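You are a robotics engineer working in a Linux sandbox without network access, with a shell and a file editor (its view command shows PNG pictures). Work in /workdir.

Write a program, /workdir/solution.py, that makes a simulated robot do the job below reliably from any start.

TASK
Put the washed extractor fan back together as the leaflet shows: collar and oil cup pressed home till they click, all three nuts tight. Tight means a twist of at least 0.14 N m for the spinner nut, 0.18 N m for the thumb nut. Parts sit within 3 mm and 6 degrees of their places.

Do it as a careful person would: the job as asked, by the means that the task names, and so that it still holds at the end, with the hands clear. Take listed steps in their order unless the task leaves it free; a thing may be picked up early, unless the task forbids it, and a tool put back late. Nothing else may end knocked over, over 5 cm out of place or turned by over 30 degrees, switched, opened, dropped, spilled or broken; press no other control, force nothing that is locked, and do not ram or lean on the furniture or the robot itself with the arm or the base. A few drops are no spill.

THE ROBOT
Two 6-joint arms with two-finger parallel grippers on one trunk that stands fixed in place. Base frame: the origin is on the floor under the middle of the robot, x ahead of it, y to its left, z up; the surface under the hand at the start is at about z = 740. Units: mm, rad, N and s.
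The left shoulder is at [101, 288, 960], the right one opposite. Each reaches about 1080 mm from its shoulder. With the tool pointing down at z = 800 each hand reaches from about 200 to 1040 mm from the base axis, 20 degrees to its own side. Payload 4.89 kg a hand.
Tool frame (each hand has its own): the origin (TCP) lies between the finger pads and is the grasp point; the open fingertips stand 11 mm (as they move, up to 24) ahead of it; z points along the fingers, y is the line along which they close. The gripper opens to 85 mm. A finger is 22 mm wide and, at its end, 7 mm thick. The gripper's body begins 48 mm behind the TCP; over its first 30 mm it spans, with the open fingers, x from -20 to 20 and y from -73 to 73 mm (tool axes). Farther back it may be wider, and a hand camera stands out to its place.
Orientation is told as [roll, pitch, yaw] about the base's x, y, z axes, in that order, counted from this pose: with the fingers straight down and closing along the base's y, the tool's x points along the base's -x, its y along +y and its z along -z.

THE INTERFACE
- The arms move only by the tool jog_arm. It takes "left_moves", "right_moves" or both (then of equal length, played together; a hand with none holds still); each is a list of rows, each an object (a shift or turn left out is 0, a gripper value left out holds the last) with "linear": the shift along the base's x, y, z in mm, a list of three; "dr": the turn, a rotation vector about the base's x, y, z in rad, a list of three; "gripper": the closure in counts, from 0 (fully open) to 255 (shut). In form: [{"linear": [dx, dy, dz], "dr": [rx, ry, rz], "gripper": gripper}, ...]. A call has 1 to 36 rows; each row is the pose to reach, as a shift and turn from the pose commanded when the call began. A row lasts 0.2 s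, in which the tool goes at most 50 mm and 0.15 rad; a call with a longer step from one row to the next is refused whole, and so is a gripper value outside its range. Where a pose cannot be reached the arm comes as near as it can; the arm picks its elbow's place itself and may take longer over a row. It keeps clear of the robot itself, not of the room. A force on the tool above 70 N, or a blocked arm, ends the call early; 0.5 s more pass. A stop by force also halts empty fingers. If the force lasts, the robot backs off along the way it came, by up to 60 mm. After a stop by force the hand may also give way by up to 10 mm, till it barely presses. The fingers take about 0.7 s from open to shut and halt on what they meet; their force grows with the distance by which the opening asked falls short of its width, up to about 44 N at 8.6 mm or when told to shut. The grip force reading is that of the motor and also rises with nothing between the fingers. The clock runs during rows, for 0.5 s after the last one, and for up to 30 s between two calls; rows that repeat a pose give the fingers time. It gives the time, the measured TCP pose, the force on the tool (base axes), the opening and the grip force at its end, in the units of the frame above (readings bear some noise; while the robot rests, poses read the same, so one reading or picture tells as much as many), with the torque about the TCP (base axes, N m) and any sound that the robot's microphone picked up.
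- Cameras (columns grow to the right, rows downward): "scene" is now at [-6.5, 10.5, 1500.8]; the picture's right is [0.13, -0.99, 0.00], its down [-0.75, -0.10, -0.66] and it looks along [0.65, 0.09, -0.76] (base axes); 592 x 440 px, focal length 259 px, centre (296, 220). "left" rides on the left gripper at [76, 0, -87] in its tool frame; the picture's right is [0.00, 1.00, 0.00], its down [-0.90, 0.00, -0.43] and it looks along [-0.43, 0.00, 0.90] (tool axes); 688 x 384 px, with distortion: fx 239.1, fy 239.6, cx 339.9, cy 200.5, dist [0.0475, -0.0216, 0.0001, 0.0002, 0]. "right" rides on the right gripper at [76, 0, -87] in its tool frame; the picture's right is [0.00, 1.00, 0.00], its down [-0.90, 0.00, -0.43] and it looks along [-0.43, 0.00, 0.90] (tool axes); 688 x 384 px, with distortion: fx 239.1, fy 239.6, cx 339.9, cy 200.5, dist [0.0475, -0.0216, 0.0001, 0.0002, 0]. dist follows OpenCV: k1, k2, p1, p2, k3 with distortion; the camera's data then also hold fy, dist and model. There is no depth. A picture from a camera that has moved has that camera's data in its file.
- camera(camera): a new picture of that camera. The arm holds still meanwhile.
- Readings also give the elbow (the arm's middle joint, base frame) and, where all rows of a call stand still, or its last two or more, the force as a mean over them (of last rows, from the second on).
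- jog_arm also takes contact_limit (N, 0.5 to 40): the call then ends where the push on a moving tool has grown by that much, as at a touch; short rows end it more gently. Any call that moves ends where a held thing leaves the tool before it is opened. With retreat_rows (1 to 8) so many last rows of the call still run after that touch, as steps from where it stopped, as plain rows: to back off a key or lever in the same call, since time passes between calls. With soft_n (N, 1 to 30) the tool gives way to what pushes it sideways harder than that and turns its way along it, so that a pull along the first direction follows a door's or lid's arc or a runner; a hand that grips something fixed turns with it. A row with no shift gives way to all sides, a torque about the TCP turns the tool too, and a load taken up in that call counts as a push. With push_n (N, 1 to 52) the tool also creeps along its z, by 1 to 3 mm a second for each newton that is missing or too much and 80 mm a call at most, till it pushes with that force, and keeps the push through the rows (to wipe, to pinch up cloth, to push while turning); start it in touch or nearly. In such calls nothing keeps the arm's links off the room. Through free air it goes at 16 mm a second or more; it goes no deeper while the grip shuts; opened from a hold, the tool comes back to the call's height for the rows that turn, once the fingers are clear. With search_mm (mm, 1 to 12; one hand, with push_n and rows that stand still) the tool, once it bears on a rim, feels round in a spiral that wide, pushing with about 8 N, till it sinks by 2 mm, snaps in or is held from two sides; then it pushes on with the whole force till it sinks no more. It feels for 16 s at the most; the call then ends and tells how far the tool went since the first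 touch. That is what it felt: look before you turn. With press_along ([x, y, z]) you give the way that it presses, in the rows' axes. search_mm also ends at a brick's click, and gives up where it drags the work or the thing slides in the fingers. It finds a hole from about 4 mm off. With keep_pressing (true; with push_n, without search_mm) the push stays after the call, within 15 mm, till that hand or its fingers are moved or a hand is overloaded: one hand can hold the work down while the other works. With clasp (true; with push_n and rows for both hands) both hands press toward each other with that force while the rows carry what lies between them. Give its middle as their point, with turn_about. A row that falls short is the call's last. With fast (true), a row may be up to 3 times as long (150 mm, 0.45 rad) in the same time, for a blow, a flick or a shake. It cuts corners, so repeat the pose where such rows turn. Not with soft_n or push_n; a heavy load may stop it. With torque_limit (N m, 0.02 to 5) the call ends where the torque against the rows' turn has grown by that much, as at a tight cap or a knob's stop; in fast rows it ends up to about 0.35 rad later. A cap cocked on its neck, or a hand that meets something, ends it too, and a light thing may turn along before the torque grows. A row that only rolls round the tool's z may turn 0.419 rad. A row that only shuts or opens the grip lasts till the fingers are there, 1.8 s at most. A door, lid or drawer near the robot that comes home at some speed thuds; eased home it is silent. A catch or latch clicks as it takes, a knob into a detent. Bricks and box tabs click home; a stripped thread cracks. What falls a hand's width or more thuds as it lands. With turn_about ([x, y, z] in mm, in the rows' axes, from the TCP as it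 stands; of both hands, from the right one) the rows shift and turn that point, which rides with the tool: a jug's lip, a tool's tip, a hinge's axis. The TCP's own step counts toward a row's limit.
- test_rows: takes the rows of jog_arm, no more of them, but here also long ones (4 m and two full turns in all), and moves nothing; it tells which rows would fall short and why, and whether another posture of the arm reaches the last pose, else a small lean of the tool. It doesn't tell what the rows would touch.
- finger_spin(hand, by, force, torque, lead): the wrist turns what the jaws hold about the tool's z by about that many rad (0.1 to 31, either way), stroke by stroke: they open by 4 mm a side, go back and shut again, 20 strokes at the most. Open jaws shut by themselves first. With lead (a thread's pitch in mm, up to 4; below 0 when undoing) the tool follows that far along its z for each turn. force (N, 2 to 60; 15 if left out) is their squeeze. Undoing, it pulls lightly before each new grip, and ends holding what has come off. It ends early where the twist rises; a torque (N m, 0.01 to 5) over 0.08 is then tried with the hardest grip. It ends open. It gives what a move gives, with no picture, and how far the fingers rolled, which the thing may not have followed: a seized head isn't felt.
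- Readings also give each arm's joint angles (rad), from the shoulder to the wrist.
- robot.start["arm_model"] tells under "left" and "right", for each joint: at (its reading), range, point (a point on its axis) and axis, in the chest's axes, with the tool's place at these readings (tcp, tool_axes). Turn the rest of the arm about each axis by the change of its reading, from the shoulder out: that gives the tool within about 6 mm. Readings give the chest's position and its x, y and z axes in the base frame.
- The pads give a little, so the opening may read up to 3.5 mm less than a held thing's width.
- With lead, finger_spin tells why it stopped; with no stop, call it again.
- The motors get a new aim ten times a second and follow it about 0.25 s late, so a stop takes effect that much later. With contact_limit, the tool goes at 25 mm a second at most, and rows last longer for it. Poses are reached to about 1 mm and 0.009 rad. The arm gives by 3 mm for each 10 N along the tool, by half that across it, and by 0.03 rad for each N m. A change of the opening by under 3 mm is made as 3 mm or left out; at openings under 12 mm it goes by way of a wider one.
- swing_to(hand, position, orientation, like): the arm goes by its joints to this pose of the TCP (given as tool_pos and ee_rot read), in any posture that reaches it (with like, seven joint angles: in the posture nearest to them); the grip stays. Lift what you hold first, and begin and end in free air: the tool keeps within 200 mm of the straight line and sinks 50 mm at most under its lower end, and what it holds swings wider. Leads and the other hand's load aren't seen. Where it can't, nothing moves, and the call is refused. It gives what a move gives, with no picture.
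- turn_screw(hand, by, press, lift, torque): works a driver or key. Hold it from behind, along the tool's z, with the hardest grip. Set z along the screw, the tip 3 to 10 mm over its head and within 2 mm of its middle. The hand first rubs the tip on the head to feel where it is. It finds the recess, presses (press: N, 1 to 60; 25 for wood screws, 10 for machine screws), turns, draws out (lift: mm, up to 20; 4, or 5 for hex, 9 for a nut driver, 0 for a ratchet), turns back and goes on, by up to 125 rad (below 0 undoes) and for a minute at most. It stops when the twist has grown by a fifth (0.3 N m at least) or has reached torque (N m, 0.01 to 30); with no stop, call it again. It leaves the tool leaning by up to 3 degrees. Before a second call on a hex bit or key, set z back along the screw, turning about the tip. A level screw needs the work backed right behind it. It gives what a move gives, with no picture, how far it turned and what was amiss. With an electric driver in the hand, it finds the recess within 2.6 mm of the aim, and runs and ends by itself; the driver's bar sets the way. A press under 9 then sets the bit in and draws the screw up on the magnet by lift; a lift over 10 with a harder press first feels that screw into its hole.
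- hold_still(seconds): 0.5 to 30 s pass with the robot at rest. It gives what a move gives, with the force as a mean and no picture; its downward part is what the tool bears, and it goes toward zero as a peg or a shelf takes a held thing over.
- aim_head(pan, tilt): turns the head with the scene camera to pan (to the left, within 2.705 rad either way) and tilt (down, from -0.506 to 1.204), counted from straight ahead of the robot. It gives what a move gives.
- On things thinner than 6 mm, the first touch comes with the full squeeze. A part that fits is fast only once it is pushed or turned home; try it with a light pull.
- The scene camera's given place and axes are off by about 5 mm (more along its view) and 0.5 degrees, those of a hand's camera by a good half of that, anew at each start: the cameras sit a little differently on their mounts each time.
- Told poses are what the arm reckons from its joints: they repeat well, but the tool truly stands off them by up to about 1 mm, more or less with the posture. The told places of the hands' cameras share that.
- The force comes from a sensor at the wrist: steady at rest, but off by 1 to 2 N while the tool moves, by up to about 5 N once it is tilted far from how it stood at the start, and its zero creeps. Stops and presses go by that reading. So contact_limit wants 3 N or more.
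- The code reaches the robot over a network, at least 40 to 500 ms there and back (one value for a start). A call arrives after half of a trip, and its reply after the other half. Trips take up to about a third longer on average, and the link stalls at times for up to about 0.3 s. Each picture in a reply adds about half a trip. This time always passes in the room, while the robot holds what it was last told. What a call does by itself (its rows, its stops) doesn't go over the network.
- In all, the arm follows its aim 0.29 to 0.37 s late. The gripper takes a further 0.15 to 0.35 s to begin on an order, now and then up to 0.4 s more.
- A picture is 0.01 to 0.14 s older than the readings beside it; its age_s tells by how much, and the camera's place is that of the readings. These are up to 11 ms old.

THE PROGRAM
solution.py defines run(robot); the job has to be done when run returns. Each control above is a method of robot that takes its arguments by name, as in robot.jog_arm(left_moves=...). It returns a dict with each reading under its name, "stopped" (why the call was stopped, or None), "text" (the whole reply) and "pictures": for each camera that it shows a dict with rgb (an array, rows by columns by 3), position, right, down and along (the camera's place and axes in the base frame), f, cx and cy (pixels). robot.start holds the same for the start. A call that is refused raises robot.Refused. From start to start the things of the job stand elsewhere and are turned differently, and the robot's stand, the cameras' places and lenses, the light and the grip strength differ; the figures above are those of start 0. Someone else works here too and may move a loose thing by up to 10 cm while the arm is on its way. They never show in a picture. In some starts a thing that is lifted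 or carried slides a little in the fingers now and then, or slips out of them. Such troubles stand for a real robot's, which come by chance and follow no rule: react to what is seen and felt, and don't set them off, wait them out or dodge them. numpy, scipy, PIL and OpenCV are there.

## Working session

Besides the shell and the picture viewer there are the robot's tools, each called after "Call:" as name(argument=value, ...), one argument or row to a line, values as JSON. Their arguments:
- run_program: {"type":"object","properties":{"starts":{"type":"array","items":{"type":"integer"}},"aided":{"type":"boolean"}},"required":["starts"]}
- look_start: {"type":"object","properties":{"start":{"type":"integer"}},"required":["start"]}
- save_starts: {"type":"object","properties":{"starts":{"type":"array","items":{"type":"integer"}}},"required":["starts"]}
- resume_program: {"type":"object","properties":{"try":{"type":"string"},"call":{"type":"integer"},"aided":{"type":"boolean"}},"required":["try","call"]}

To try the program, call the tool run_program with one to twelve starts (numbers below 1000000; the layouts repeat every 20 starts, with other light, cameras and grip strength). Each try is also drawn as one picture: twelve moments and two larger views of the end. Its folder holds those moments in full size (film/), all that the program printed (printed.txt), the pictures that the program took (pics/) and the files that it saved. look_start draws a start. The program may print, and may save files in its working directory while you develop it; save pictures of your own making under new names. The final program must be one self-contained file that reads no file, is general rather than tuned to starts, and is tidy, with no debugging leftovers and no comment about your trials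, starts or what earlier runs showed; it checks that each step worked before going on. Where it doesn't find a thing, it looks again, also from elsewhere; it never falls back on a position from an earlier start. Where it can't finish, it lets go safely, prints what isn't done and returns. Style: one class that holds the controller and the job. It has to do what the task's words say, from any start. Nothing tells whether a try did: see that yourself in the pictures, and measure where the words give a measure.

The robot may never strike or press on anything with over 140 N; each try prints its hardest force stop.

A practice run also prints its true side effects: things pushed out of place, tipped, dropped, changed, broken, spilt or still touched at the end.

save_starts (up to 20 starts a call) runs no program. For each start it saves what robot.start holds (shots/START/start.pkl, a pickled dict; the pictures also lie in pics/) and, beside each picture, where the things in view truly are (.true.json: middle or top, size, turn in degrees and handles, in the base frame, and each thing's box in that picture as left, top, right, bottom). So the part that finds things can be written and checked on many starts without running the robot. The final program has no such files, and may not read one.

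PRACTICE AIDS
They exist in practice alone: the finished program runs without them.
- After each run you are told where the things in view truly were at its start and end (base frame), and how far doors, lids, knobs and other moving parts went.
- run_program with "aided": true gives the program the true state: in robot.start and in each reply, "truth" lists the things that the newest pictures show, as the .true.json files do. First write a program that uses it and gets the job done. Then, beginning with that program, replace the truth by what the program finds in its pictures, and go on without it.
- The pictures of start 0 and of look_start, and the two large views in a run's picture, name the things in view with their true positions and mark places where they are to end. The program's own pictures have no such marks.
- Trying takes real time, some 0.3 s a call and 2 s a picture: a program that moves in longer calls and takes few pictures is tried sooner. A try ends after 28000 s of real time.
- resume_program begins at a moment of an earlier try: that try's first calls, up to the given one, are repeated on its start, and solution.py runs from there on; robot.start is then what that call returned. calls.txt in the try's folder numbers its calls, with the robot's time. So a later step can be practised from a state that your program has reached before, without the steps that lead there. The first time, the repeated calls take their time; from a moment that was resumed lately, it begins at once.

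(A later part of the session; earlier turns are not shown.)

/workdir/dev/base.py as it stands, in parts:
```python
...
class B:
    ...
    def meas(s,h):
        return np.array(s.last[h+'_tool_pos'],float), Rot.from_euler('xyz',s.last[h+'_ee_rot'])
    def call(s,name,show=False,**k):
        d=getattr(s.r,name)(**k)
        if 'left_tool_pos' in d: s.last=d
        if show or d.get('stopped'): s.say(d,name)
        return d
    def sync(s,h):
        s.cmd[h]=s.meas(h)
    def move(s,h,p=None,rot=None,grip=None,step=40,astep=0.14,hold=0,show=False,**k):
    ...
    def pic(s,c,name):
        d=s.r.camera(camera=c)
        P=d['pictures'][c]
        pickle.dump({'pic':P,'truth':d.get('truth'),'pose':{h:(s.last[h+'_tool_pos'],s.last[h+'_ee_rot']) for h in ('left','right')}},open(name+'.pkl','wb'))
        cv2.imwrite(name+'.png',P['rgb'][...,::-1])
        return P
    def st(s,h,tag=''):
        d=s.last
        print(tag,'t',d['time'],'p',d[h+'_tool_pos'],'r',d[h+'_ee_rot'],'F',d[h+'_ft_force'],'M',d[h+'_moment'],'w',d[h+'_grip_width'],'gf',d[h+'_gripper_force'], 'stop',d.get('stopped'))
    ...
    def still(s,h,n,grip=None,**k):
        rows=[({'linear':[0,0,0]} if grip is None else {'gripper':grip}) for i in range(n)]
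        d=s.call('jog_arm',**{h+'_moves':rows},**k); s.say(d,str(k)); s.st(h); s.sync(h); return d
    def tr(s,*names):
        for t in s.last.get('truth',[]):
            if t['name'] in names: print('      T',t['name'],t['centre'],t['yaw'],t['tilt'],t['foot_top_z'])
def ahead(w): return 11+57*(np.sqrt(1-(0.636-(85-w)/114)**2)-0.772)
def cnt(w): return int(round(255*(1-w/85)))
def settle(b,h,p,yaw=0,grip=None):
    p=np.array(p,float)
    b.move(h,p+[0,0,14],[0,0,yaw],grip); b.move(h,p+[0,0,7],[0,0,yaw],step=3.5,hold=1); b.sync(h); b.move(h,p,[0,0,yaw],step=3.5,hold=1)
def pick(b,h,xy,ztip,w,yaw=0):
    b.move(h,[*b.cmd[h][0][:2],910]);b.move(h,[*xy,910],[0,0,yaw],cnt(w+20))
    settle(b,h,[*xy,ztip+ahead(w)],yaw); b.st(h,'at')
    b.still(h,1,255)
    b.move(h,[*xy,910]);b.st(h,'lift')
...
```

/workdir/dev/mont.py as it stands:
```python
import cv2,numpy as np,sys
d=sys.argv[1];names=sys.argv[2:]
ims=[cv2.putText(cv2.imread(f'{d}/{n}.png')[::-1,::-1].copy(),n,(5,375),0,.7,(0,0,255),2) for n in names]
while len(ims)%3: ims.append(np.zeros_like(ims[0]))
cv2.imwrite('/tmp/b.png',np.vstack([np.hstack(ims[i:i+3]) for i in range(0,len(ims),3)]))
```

View /tmp/b.png

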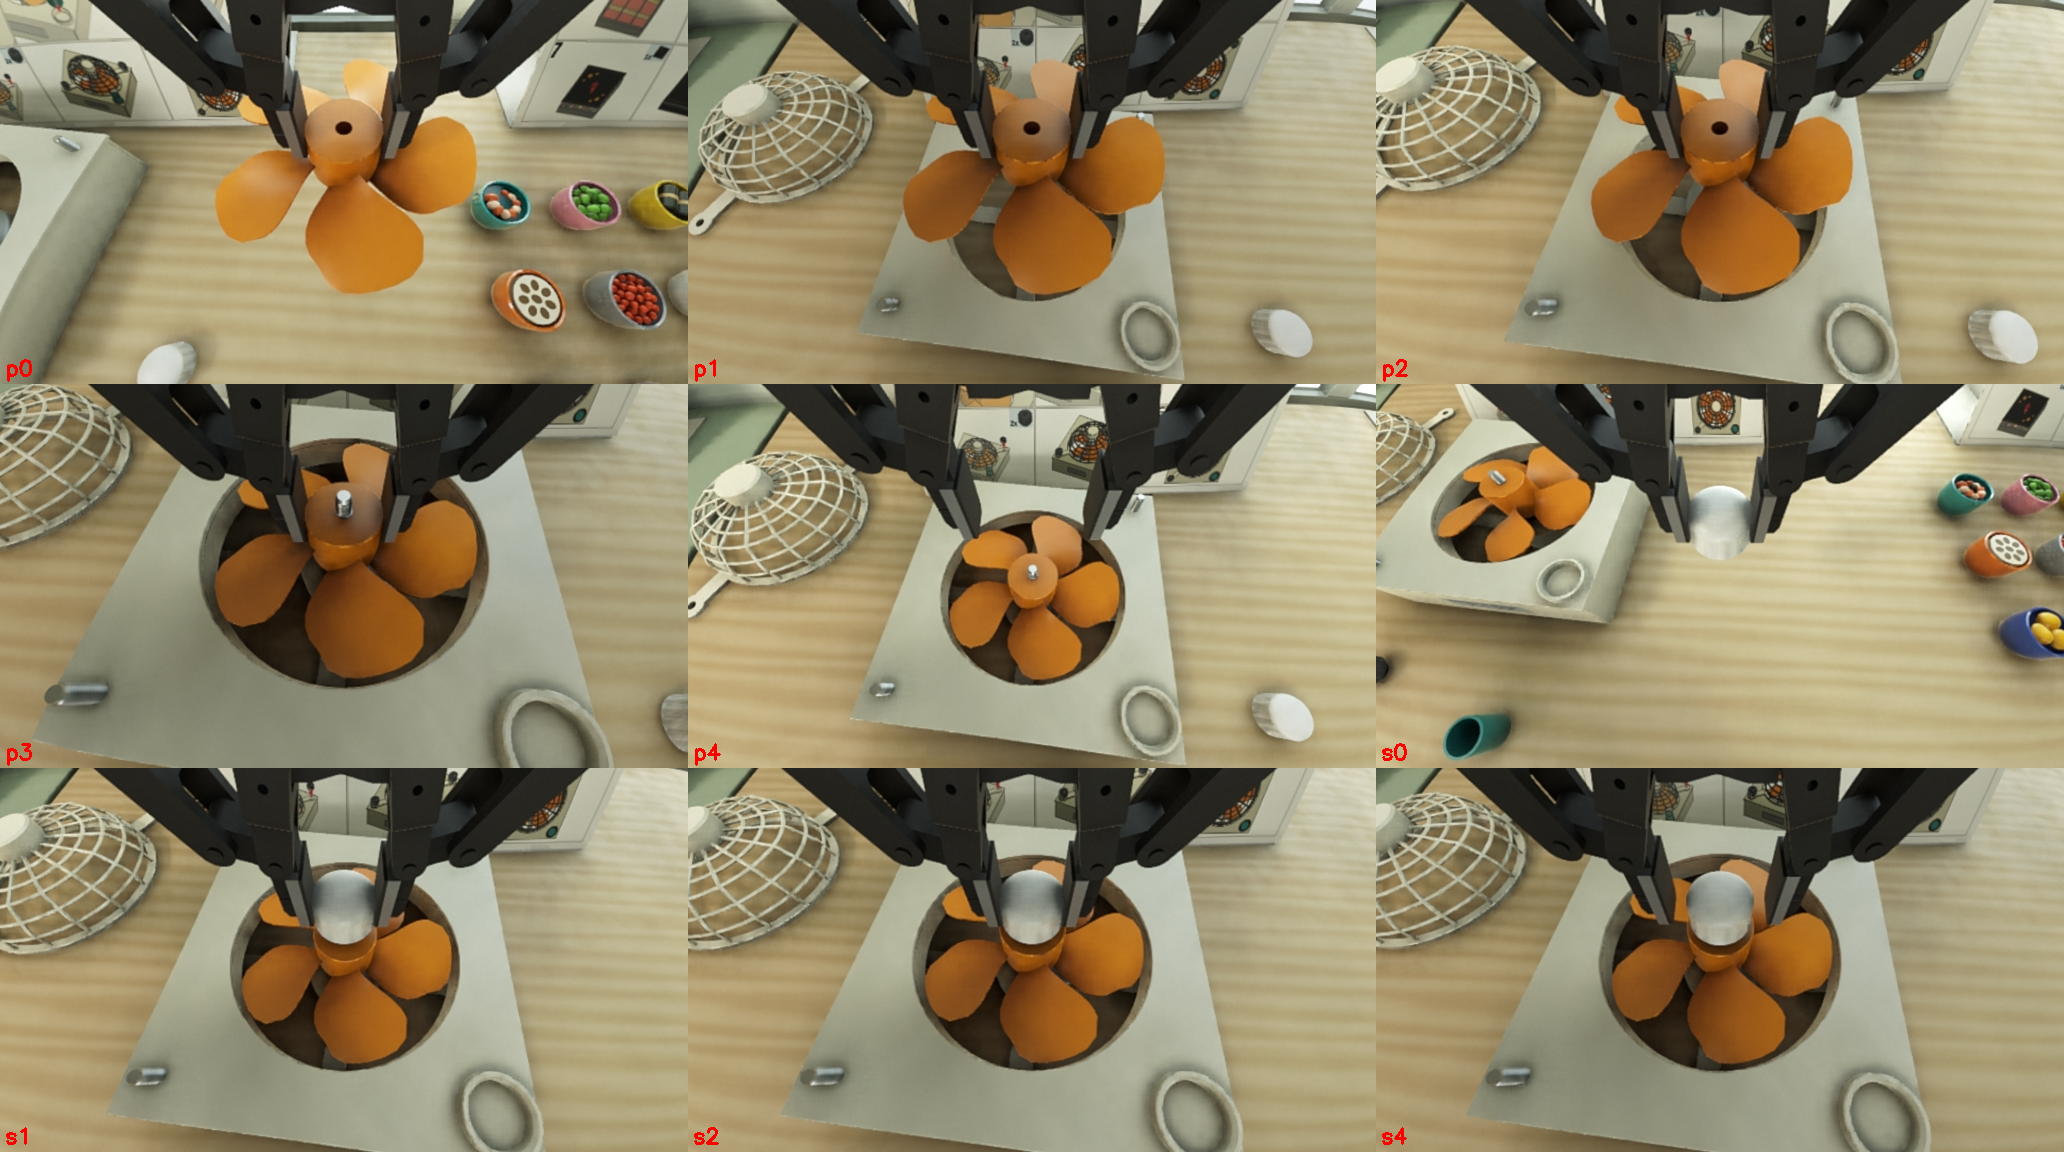

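```bash
cd /workdir; cat > dev/e6.py <<'EOF'
def run(robot):
    b=B(robot)
    h='right'; C=np.array([646.5,122.0]); a=np.radians(-96.6); R=np.array([[np.cos(a),-np.sin(a)],[np.sin(a),np.cos(a)]])
    d=b.call('finger_spin',hand=h,by=15,force=15,torque=0.18,lead=1.25,show=True);b.st(h);b.pic(h,f's');b.tr('spinner nut','fan propeller','fan frame')
    print(d['text'])
    b.sync(h)
    b.move(h,[*C,910],[0,0,0]);b.pic(h,'s1')
    pick(b,h,[434,109],754,30);b.pic(h,'o0');b.tr('oil cup')
    S=C+R@[87,-87]
    b.move(h,[*S,910]);z=808+14+ahead(30)+5;settle(b,h,[*S,z]);b.st(h,'over');b.pic(h,'o1')
    d=b.move(h,[*S,z-20],step=2,contact_limit=4);b.st(h,'down');b.pic(h,'o2');b.tr('oil cup')
    for f in (8,15,22,30):
        b.still(h,8,push_n=f)
    b.still(h,2,cnt(50));b.move(h,[*S,910]);b.pic(h,'o3');b.tr('oil cup','fan frame')
    b.move(h,[500,-300,1000])
    h='left'
    b.move(h,[700,420,1000]);b.move(h,[700,420,910])
    g=np.radians(152.13); tgt=a+np.pi/4
    dy=(tgt-g+np.pi/2)%np.pi-np.pi/2
    print('dy',dy)
    pick(b,h,[756.4,419.8],796,44,-dy/2);b.pic(h,'g0');b.tr('fan guard')
    b.move(h,[756.4,419.8,960]);b.move(h,[*C,960],[0,0,dy/2]);b.pic(h,'g1')
    z=820+56+ahead(44)+6;settle(b,h,[*C,z],dy/2);b.st(h,'over');b.pic(h,'g2');b.tr('fan guard')
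    d=b.move(h,[*C,z-32],step=2,contact_limit=4);b.st(h,'down');b.pic(h,'g3');b.tr('fan guard')
    b.still(h,6,push_n=6)
    b.still(h,2,cnt(60));b.move(h,[*C,960]);b.pic(h,'g4');b.tr('fan guard','fan frame')
    pick(b,h,[480,244],744,27);b.pic(h,'t0');b.tr('thumb nut')
    S=C+R@[-90,-90]
    b.move(h,[*S,910]);z=820+4+ahead(27)+5;settle(b,h,[*S,z]);b.st(h,'over');b.pic(h,'t1')
    d=b.move(h,[*S,z-20],step=2,contact_limit=4);b.st(h,'down');b.pic(h,'t2');b.tr('thumb nut')
    b.still(h,6,push_n=6);b.pic(h,'t3');b.tr('thumb nut')
    for i in range(2):
        d=b.call('finger_spin',hand=h,by=6.28,force=15,torque=0.22,lead=1.25,show=True);b.st(h);b.pic(h,f't{4+i}');b.tr('thumb nut','fan guard','fan frame')
EOF
cat dev/base.py dev/e6.py > solution.py
```

```text
(no output)
```

Call:
resume_program(
  try="006_start0",
  call=62,
  aided=true,
)

```text
start 0: the program ran to its end; ended at 418 s after 71 calls; force stops 0; side effects: none; picture: runs/007_start0/film.png
truly, at the start (base frame, mm): fan frame middle [647.0, 122.0, 785.0], turned -97.0 degrees; fan propeller middle [674.0, -232.0, 756.0], turned -38.0 degrees; fan guard middle [757.0, 420.0, 774.0], turned 107.0 degrees; shaft collar middle [673.0, -85.0, 746.0], turned 141.0 degrees; spinner nut middle [546.0, -89.0, 753.0], turned 32.0 degrees; oil cup middle [434.0, 109.0, 755.0], turned 35.0 degrees; thumb nut middle [480.0, 244.0, 750.0], turned 180.0 degrees; thumb nut middle [409.0, 314.0, 750.0], turned 56.0 degrees; brass nut middle [507.0, 610.0, 749.0], turned -90.0 degrees; brass nut middle [587.0, 610.0, 749.0], turned -90.0 degrees; leaflet middle [893.0, 54.0, 873.0], turned -89.0 degrees; cross bar middle [547.0, 680.0, 748.0], turned 0.0 degrees
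truly, at the end (base frame, mm): fan frame middle [647.0, 122.0, 785.0], turned -97.0 degrees; fan propeller middle [648.0, 123.0, 802.0], turned -39.0 degrees; fan guard middle [646.0, 122.0, 834.0], turned 84.0 degrees; shaft collar middle [647.0, 122.0, 780.0], turned 134.0 degrees; spinner nut middle [647.0, 122.0, 831.0], turned 38.0 degrees; oil cup middle [550.0, 45.0, 815.0], turned 45.0 degrees; thumb nut middle [568.0, 221.0, 821.0], turned 180.0 degrees; thumb nut middle [409.0, 314.0, 750.0], turned 56.0 degrees; chestnut dish middle [512.0, -390.0, 758.0], turned -50.0 degrees; lotus root dish middle [597.0, -390.0, 758.0], turned -170.0 degrees; omelette dish middle [512.0, -475.0, 758.0], turned 110.0 degrees; roe dish middle [597.0, -475.0, 758.0], turned -130.0 degrees; prawn dish middle [682.0, -390.0, 758.0], turned 70.0 degrees; pea dish middle [682.0, -475.0, 758.0], turned -10.0 degrees; fish cake dish middle [512.0, -560.0, 758.0], turned 30.0 degrees; leaflet middle [893.0, 54.0, 873.0], turned -89.0 degrees
346.9 p [480.6, 244.9, 767.6] r [0.0, 0.002, 0.003] F [0.8, -0.5, 0.4] M [0.07, 0.09, -0.01] w 47.1 gf 0.1 stop None
    {} [] [[0.81, -0.18, 0.41], [0.14, -0.15, 0.07]]
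 t 348.4 p [480.4, 244.9, 767.7] r [0.0, 0.002, 0.003] F [0.9, -0.2, 0.4] M [0.0, 0.1, -0.01] w 27.2 gf 43.7 stop None
lift t 350.1 p [479.3, 243.6, 910.3] r [0.0, 0.002, 0.003] F [0.8, 0.3, 0.2] M [-0.06, 0.09, 0.01] w 27.2 gf 43.8 stop None
      T thumb nut [479.0, 243.0, 893.0] 180.0 1 [883.0, 903.0]
      T thumb nut [409.0, 314.0, 750.0] 56.0 0 [740.0, 760.0]
over t 355.6 p [567.1, 221.9, 852.1] r [0.0, 0.005, -0.005] F [0.7, -0.1, 0.2] M [0.0, 0.07, -0.01] w 27.2 gf 43.6 stop None
    jog_arm ["stopped in row 3 (left hand): the force on the tool changed by as much as was asked; the commanded pose now lies on the row's line, as far along as the tool got"] []
down t 357.1 p [567.3, 222.1, 850.7] r [0.0, 0.005, -0.005] F [1.1, 0.9, 0.8] M [-0.14, 0.13, 0.01] w 27.2 gf 44.0 stop stopped in row 3 (left hand): the force on the tool changed by as much as was asked; the commanded pose now lies on the row's line, as far along as the tool got
      T thumb nut [567.0, 222.0, 833.0] 179.0 1 [823.0, 843.0]
      T thumb nut [409.0, 314.0, 750.0] 56.0 0 [740.0, 760.0]
    {'push_n': 6} [] [[-0.21, 0.84, 5.34], [0.34, 0.26, 0.02]]
 t 359.2 p [567.4, 222.0, 850.6] r [-0.002, 0.003, -0.005] F [0.0, 0.9, 5.3] M [-0.1, 0.14, 0.0] w 27.2 gf 44.2 stop None
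      T thumb nut [567.0, 222.0, 833.0] 179.0 1 [823.0, 843.0]
      T thumb nut [409.0, 314.0, 750.0] 56.0 0 [740.0, 760.0]
    finger_spin ['fingers rolled: 6.283', 'strokes: 4'] [[0.81, 0.14, 0.51], [0.38, 0.25, 0.05]]
 t 388.4 p [568.5, 221.5, 848.9] r [-0.004, 0.003, -0.002] F [0.7, 0.1, 0.7] M [-0.02, 0.07, 0.01] w 40.9 gf 0.1 stop None
      T fan frame [647.0, 122.0, 785.0] -97.0 0 [740.0, 829.0]
      T fan guard [646.0, 122.0, 834.0] 84.0 0 [800.0, 868.0]
      T thumb nut [568.0, 221.0, 822.0] -180.0 0 [812.0, 832.0]
      T thumb nut [409.0, 314.0, 750.0] 56.0 0 [740.0, 760.0]
    finger_spin ['fingers rolled: 6.283', 'strokes: 4'] [[1.25, 0.2, 0.9], [0.35, -0.18, 0.42]]
 t 417.5 p [567.9, 221.8, 847.9] r [-0.012, 0.002, -0.003] F [1.3, 0.2, 1.1] M [-0.03, 0.17, -0.02] w 40.9 gf 0.0 stop None
      T fan frame [647.0, 122.0, 785.0] -97.0 0 [740.0, 829.0]
      T fan guard [646.0, 122.0, 834.0] 84.0 0 [800.0, 868.0]
      T thumb nut [568.0, 221.0, 821.0] 180.0 0 [811.0, 831.0]
      T thumb nut [409.0, 314.0, 750.0] 56.0 0 [740.0, 760.0]
```

```bash
cd /workdir; d=$(ls -d runs/* | tail -1); cut -c1-330 $d/printed.txt; tail -12 $d/calls.txt; python3 dev/mont.py $d s1 o0 o1 o3 g0 g1 g2 g4 t0 t1 t2 t5
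```

```text
    finger_spin ['fingers rolled: 6.091', 'strokes: 5', 'stopped: the twist at the wrist rose to the torque asked for'] [[0.52, -0.06, 0.55], [0.41, 0.08, 0.26]]
 t 271.3 p [646.8, 121.6, 850.3] r [0.018, -0.002, 0.922] F [0.5, 0.1, 0.3] M [0.01, 0.06, 0.02] w 49.2 gf 0.0 stop the twist at the wrist rose to the torque asked for
      T fan frame [647.0, 122.0, 785.0] -97.0 0 [740.0, 829.0]
      T fan propeller [648.0, 123.0, 802.0] -39.0 0 [786.0, 818.0]
      T spinner nut [647.0, 122.0, 831.0] 38.0 0 [818.0, 843.0]
time: 271.3
left_tool_pos: [500.1, 549.8, 1100.0]
left_ee_rot: [0.0, 0.0, 0.0]
left_ft_force: [0.2, 0.0, 0.7]
left_mean force: [0.52, -0.06, 0.55]
left_moment: [0.0, 0.0, 0.01]
left_grip_width: 85.1
left_gripper_force: 0.1
left_joint angles: [-0.583, -0.12, 0.0, 1.792, 1.672, 1.571, -0.583]
left_elbow: [20.9, 386.1, 1382.1]
right_tool_pos: [646.8, 121.6, 850.3]
right_ee_rot: [0.018, -0.002, 0.922]
right_ft_force: [0.5, 0.1, 0.3]
right_mean force: [0.41, 0.08, 0.26]
right_moment: [0.01, 0.06, 0.02]
right_grip_width: 49.2
right_gripper_force: 0.0
right_joint angles: [0.571, 0.862, 0.0, 1.084, 1.941, 1.553, -0.351]
right_elbow: [327.9, -239.8, 1237.1]
chest position: [-0.2, -0.0, 960.1]
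chest axes: [[1.0, 0.0, 0.0], [0.0, 1.0, 0.0], [0.0, 0.0, 1.0]]
head pan, tilt: [0.131, 0.857]
fingers rolled: 6.091
strokes: 5
stopped: the twist at the wrist rose to the torque asked for
at t 280.9 p [433.7, 108.9, 777.0] r [0.002, 0.0, -0.003] F [0.1, 0.0, 0.5] M [0.02, 0.02, 0.0] w 49.2 gf 0.1 stop None
    {} [] [[1.1, 0.43, 0.05], [-0.07, -0.23, 0.87]]
 t 283.0 p [433.7, 108.9, 777.1] r [0.002, 0.0, -0.003] F [-0.3, 0.1, 0.9] M [0.02, -0.04, 0.0] w 30.0 gf 43.8 stop None
lift t 284.6 p [434.0, 108.7, 909.8] r [0.0, 0.002, -0.003] F [0.6, 0.0, 0.2] M [0.03, 0.08, -0.02] w 29.3 gf 43.2 stop None
      T oil cup [435.0, 109.0, 888.0] 48.0 0 [873.0, 903.0]
over t 290.4 p [550.0, 46.2, 849.6] r [0.0, 0.002, -0.003] F [0.4, 0.2, 0.3] M [0.0, 0.06, 0.02] w 29.3 gf 43.3 stop None
    jog_arm ["stopped in row 8 (right hand): the force on the tool changed by as much as was asked; the commanded pose now lies on the row's line, as far along as the tool got"] []
down t 292.8 p [549.9, 46.1, 839.6] r [0.0, 0.002, -0.003] F [0.2, 0.2, 0.7] M [-0.03, 0.06, 0.01] w 29.3 gf 43.6 stop stopped in row 8 (right hand): the force on the tool changed by as much as was asked; the commanded pose now lies on the row's line, as far along as the tool got
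      T oil cup [551.0, 46.0, 819.0] 46.0 0 [804.0, 835.0]
    {'push_n': 8} [] [[1.07, 0.34, -0.51], [-2.12, -1.87, 7.44]]
 t 295.3 p [549.7, 45.7, 838.8] r [0.0, 0.0, -0.003] F [-2.4, -1.7, 8.1] M [-0.06, 0.11, 0.01] w 29.3 gf 43.9 stop None
    {'push_n': 15} ['heard: snap'] [[0.92, 0.41, -0.3], [-4.58, -2.48, 12.41]]
 t 297.6 p [549.5, 45.6, 835.3] r [0.002, 0.002, -0.002] F [-4.5, -2.0, 13.2] M [-0.04, 0.16, 0.03] w 28.9 gf 43.5 stop None
    {'push_n': 22} [] [[0.89, 0.47, -0.22], [-6.45, -3.73, 21.17]]
 t 300.0 p [549.4, 45.6, 835.2] r [0.002, -0.002, -0.002] F [-7.1, -4.6, 22.5] M [0.03, 0.16, 0.02] w 28.9 gf 43.3 stop None
    {'push_n': 30} [] [[0.89, 0.47, -0.2], [-8.27, -5.22, 28.92]]
 t 302.3 p [549.4, 45.6, 835.2] r [0.003, -0.004, -0.002] F [-8.3, -5.4, 28.6] M [-0.02, 0.15, 0.02] w 28.9 gf 43.4 stop None
    {} [] [[0.83, 0.28, 0.45], [0.34, 0.08, 0.73]]
 t 304.7 p [549.4, 45.5, 835.1] r [0.005, -0.002, -0.002] F [0.2, 0.0, 0.7] M [0.01, 0.03, -0.01] w 50.0 gf 0.1 stop None
      T fan frame [647.0, 122.0, 785.0] -97.0 0 [740.0, 829.0]
      T oil cup [550.0, 45.0, 815.0] 45.0 0 [800.0, 830.0]
dy -0.4141666314982544
at t 320.6 p [756.3, 419.5, 817.8] r [0.002, -0.007, 0.208] F [1.0, 0.4, 0.2] M [-0.05, 0.12, -0.01] w 64.4 gf 0.1 stop None
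    {} [] [[0.99, 0.14, 0.58], [0.46, -0.4, -0.07]]
 t 322.7 p [756.3, 419.5, 818.0] r [0.002, -0.007, 0.208] F [1.1, -0.1, 0.5] M [0.0, 0.14, 0.0] w 43.5 gf 42.5 stop None
lift t 324.1 p [756.4, 419.9, 910.2] r [0.002, -0.005, 0.208] F [0.8, 0.7, -0.9] M [-0.09, 0.1, -0.02] w 43.5 gf 43.1 stop None
      T fan guard [756.0, 420.0, 866.0] 107.0 0 [832.0, 900.0]
over t 332.0 p [647.1, 122.6, 903.7] r [0.0, -0.002, -0.206] F [0.6, 0.1, -0.2] M [-0.01, 0.08, 0.01] w 43.5 gf 41.7 stop None
      T fan guard [647.0, 122.0, 860.0] 86.0 0 [825.0, 894.0]
    jog_arm ["stopped in row 7 (left hand): the force on the tool changed by as much as was asked; the commanded pose now lies on the row's line, as far along as the tool got"] []
down t 334.2 p [647.2, 122.5, 896.0] r [-0.002, -0.003, -0.206] F [1.5, 0.1, 0.2] M [-0.13, 0.1, 0.01] w 43.5 gf 42.3 stop stopped in row 7 (left hand): the force on the tool changed by as much as was asked; the commanded pose now lies on the row's line, as far along as the tool got
      T fan guard [647.0, 122.0, 852.0] 86.0 0 [817.0, 887.0]
    {'push_n': 6} [] [[0.55, 0.45, 4.24], [0.53, -0.27, 0.02]]
 t 336.3 p [647.3, 122.4, 896.0] r [-0.002, -0.003, -0.206] F [0.2, 0.2, 5.7] M [0.1, 0.29, 0.02] w 43.5 gf 42.3 stop None
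    {} [] [[1.21, -0.01, 0.53], [0.55, -0.32, 0.01]]
 t 338.2 p [647.3, 122.4, 896.0] r [-0.002, -0.003, -0.206] F [1.6, 0.2, 0.7] M [-0.03, 0.21, 0.01] w 60.4 gf 0.1 stop None
      T fan frame [647.0, 122.0, 785.0] -97.0 0 [740.0, 829.0]
      T fan guard [647.0, 122.0, 852.0] 86.0 0 [818.0, 886.0]
at t 346.9 p [480.6, 244.9, 767.6] r [0.0, 0.002, 0.003] F [0.8, -0.5, 0.4] M [0.07, 0.09, -0.01] w 47.1 gf 0.1 stop None
    {} [] [[0.81, -0.18, 0.41], [0.14, -0.15, 0.07]]
 t 348.4 p [480.4, 244.9, 767.7] r [0.0, 0.002, 0.003] F [0.9, -0.2, 0.4] M [0.0, 0.1, -0.01] w 27.2 gf 43.7 stop None
lift t 350.1 p [479.3, 243.6, 910.3] r [0.0, 0.002, 0.003] F [0.8, 0.3, 0.2] M [-0.06, 0.09, 0.01] w 27.2 gf 43.8 stop None
      T thumb nut [479.0, 243.0, 893.0] 180.0 1 [883.0, 903.0]
      T thumb nut [409.0, 314.0, 750.0] 56.0 0 [740.0, 760.0]
over t 355.6 p [567.1, 221.9, 852.1] r [0.0, 0.005, -0.005] F [0.7, -0.1, 0.2] M [0.0, 0.07, -0.01] w 27.2 gf 43.6 stop None
    jog_arm ["stopped in row 3 (left hand): the force on the tool changed by as much as was asked; the commanded pose now lies on the row's line, as far along as the tool got"] []
down t 357.1 p [567.3, 222.1, 850.7] r [0.0, 0.005, -0.005] F [1.1, 0.9, 0.8] M [-0.14, 0.13, 0.01] w 27.2 gf 44.0 stop stopped in row 3 (left hand): the force on the tool changed by as much as was asked; the commanded pose now lies on the row's line, as far along as the tool got
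      T thumb nut [567.0, 222.0, 833.0] 179.0 1 [823.0, 843.0]
      T thumb nut [409.0, 314.0, 750.0] 56.0 0 [740.0, 760.0]
    {'push_n': 6} [] [[-0.21, 0.84, 5.34], [0.34, 0.26, 0.02]]
 t 359.2 p [567.4, 222.0, 850.6] r [-0.002, 0.003, -0.005] F [0.0, 0.9, 5.3] M [-0.1, 0.14, 0.0] w 27.2 gf 44.2 stop None
      T thumb nut [567.0, 222.0, 833.0] 179.0 1 [823.0, 843.0]
      T thumb nut [409.0, 314.0, 750.0] 56.0 0 [740.0, 760.0]
    finger_spin ['fingers rolled: 6.283', 'strokes: 4'] [[0.81, 0.14, 0.51], [0.38, 0.25, 0.05]]
 t 388.4 p [568.5, 221.5, 848.9] r [-0.004, 0.003, -0.002] F [0.7, 0.1, 0.7] M [-0.02, 0.07, 0.01] w 40.9 gf 0.1 stop None
      T fan frame [647.0, 122.0, 785.0] -97.0 0 [740.0, 829.0]
      T fan guard [646.0, 122.0, 834.0] 84.0 0 [800.0, 868.0]
      T thumb nut [568.0, 221.0, 822.0] -180.0 0 [812.0, 832.0]
      T thumb nut [409.0, 314.0, 750.0] 56.0 0 [740.0, 760.0]
    finger_spin ['fingers rolled: 6.283', 'strokes: 4'] [[1.25, 0.2, 0.9], [0.35, -0.18, 0.42]]
 t 417.5 p [567.9, 221.8, 847.9] r [-0.012, 0.002, -0.003] F [1.3, 0.2, 1.1] M [-0.03, 0.17, -0.02] w 40.9 gf 0.0 stop None
      T fan frame [647.0, 122.0, 785.0] -97.0 0 [740.0, 829.0]
      T fan guard [646.0, 122.0, 834.0] 84.0 0 [800.0, 868.0]
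      T thumb nut [568.0, 221.0, 821.0] 180.0 0 [811.0, 831.0]
      T thumb nut [409.0, 314.0, 750.0] 56.0 0 [740.0, 760.0]
122 352.7 s jog_arm
123 354.1 s jog_arm
124 355.6 s jog_arm
125 355.7 s camera
126 357.1 s jog_arm
127 357.2 s camera
128 359.2 s jog_arm
129 359.3 s camera
130 388.4 s finger_spin
131 388.5 s camera
132 417.5 s finger_spin
133 417.6 s camera
```

View /tmp/b.png

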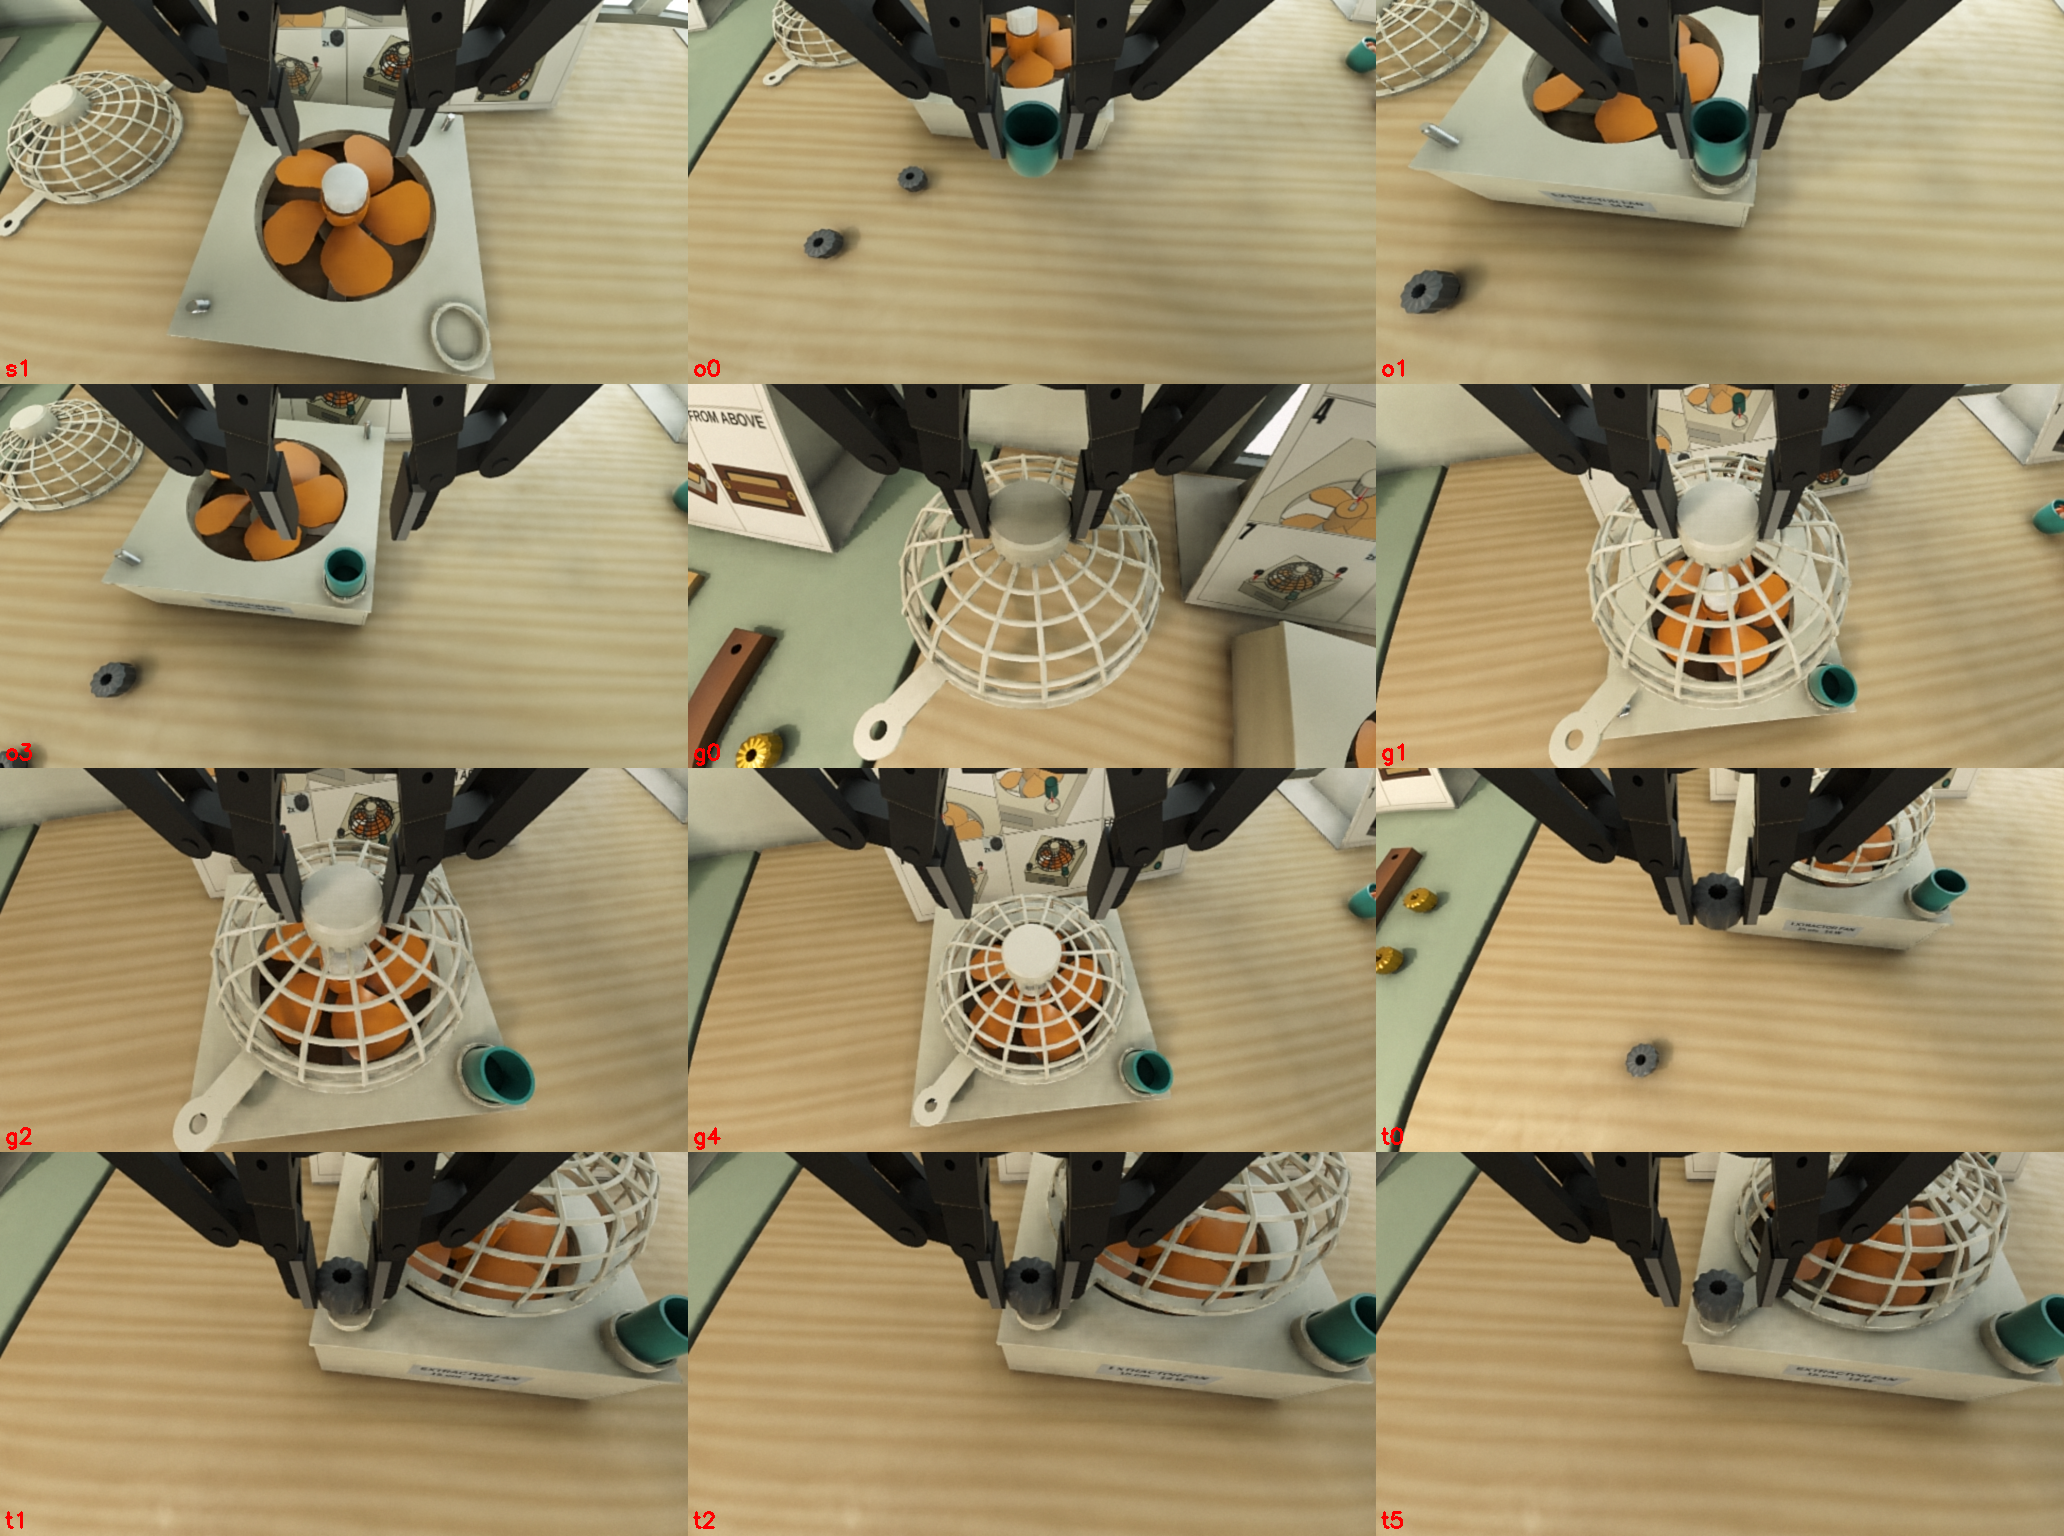

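```bash
cd /workdir; cat > dev/e7.py <<'EOF'
def run(robot):
    b=B(robot)
    T=[]
    def note():
        for t in b.last.get('truth',[]):
            if not any(u['name']==t['name'] and np.hypot(*(np.array(u['centre'])-t['centre'])[:2])<3 for u in T): T.append(t)
    def pic(h,n):
        d=robot.camera(camera=h); b.last=d; note()
        pickle.dump({'pic':d['pictures'][h],'truth':d.get('truth'),'hand':h,'pose':{h:(d[h+'_tool_pos'],d[h+'_ee_rot']) for h in ('left','right')}},open(n+'.pkl','wb'))
    def mv(h,p,yaw=0,grip=None):
        b.move(h,p,[0,0,yaw],grip,hold=1)
        e=np.linalg.norm(b.meas(h)[0]-p)
        if e>2.5: print('SHORT',h,p,yaw,b.meas(h)[0],b.last['text'][-300:]); b.sync(h)
    note()
    for i,x in enumerate((420,680)):
        mv('left',[x,230,1080]);mv('right',[x,-230,1080]);pic('left',f'sL{i}');pic('right',f'sR{i}')
    T0=list(T)
    get=lambda n:[t for t in T0 if t['name']==n]
    F=np.array(get('fan frame')[0]['centre'][:2])
    for h,o,sg in (('right','left',-1),('left','right',1)):
        mv(o,[480,-sg*520,1080]);mv(h,[*F,1050])
        for i,yaw in enumerate((-1.1,0,1.1)):
            mv(h,[*(F-25*np.array([np.cos(yaw),np.sin(yaw)])),950],yaw);pic(h,f'F{h[0]}{i}')
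        for n in ('shaft collar','fan propeller','spinner nut','oil cup','fan guard','thumb nut'):
            for k,t in enumerate(get(n)):
                c=t['centre']
                if c[1]*sg>0:
                    mv(h,[*b.cmd[h][0][:2],950],0,cnt(55));mv(h,[*c[:2],950]);mv(h,[*c[:2],900 if 'guard' in n else 850]);pic(h,n.split()[-1 if 'nut' not in n else 0]+str(k))
        mv(h,[*b.cmd[h][0][:2],1050],0,0)
    pickle.dump(T,open('truth.pk','wb'))
    print([(t['name'],t['centre']) for t in T if t not in T0 and t['name'] in [u['name'] for u in T0]])
EOF
cat dev/base.py dev/e7.py > solution.py
```

```text
(no output)
```

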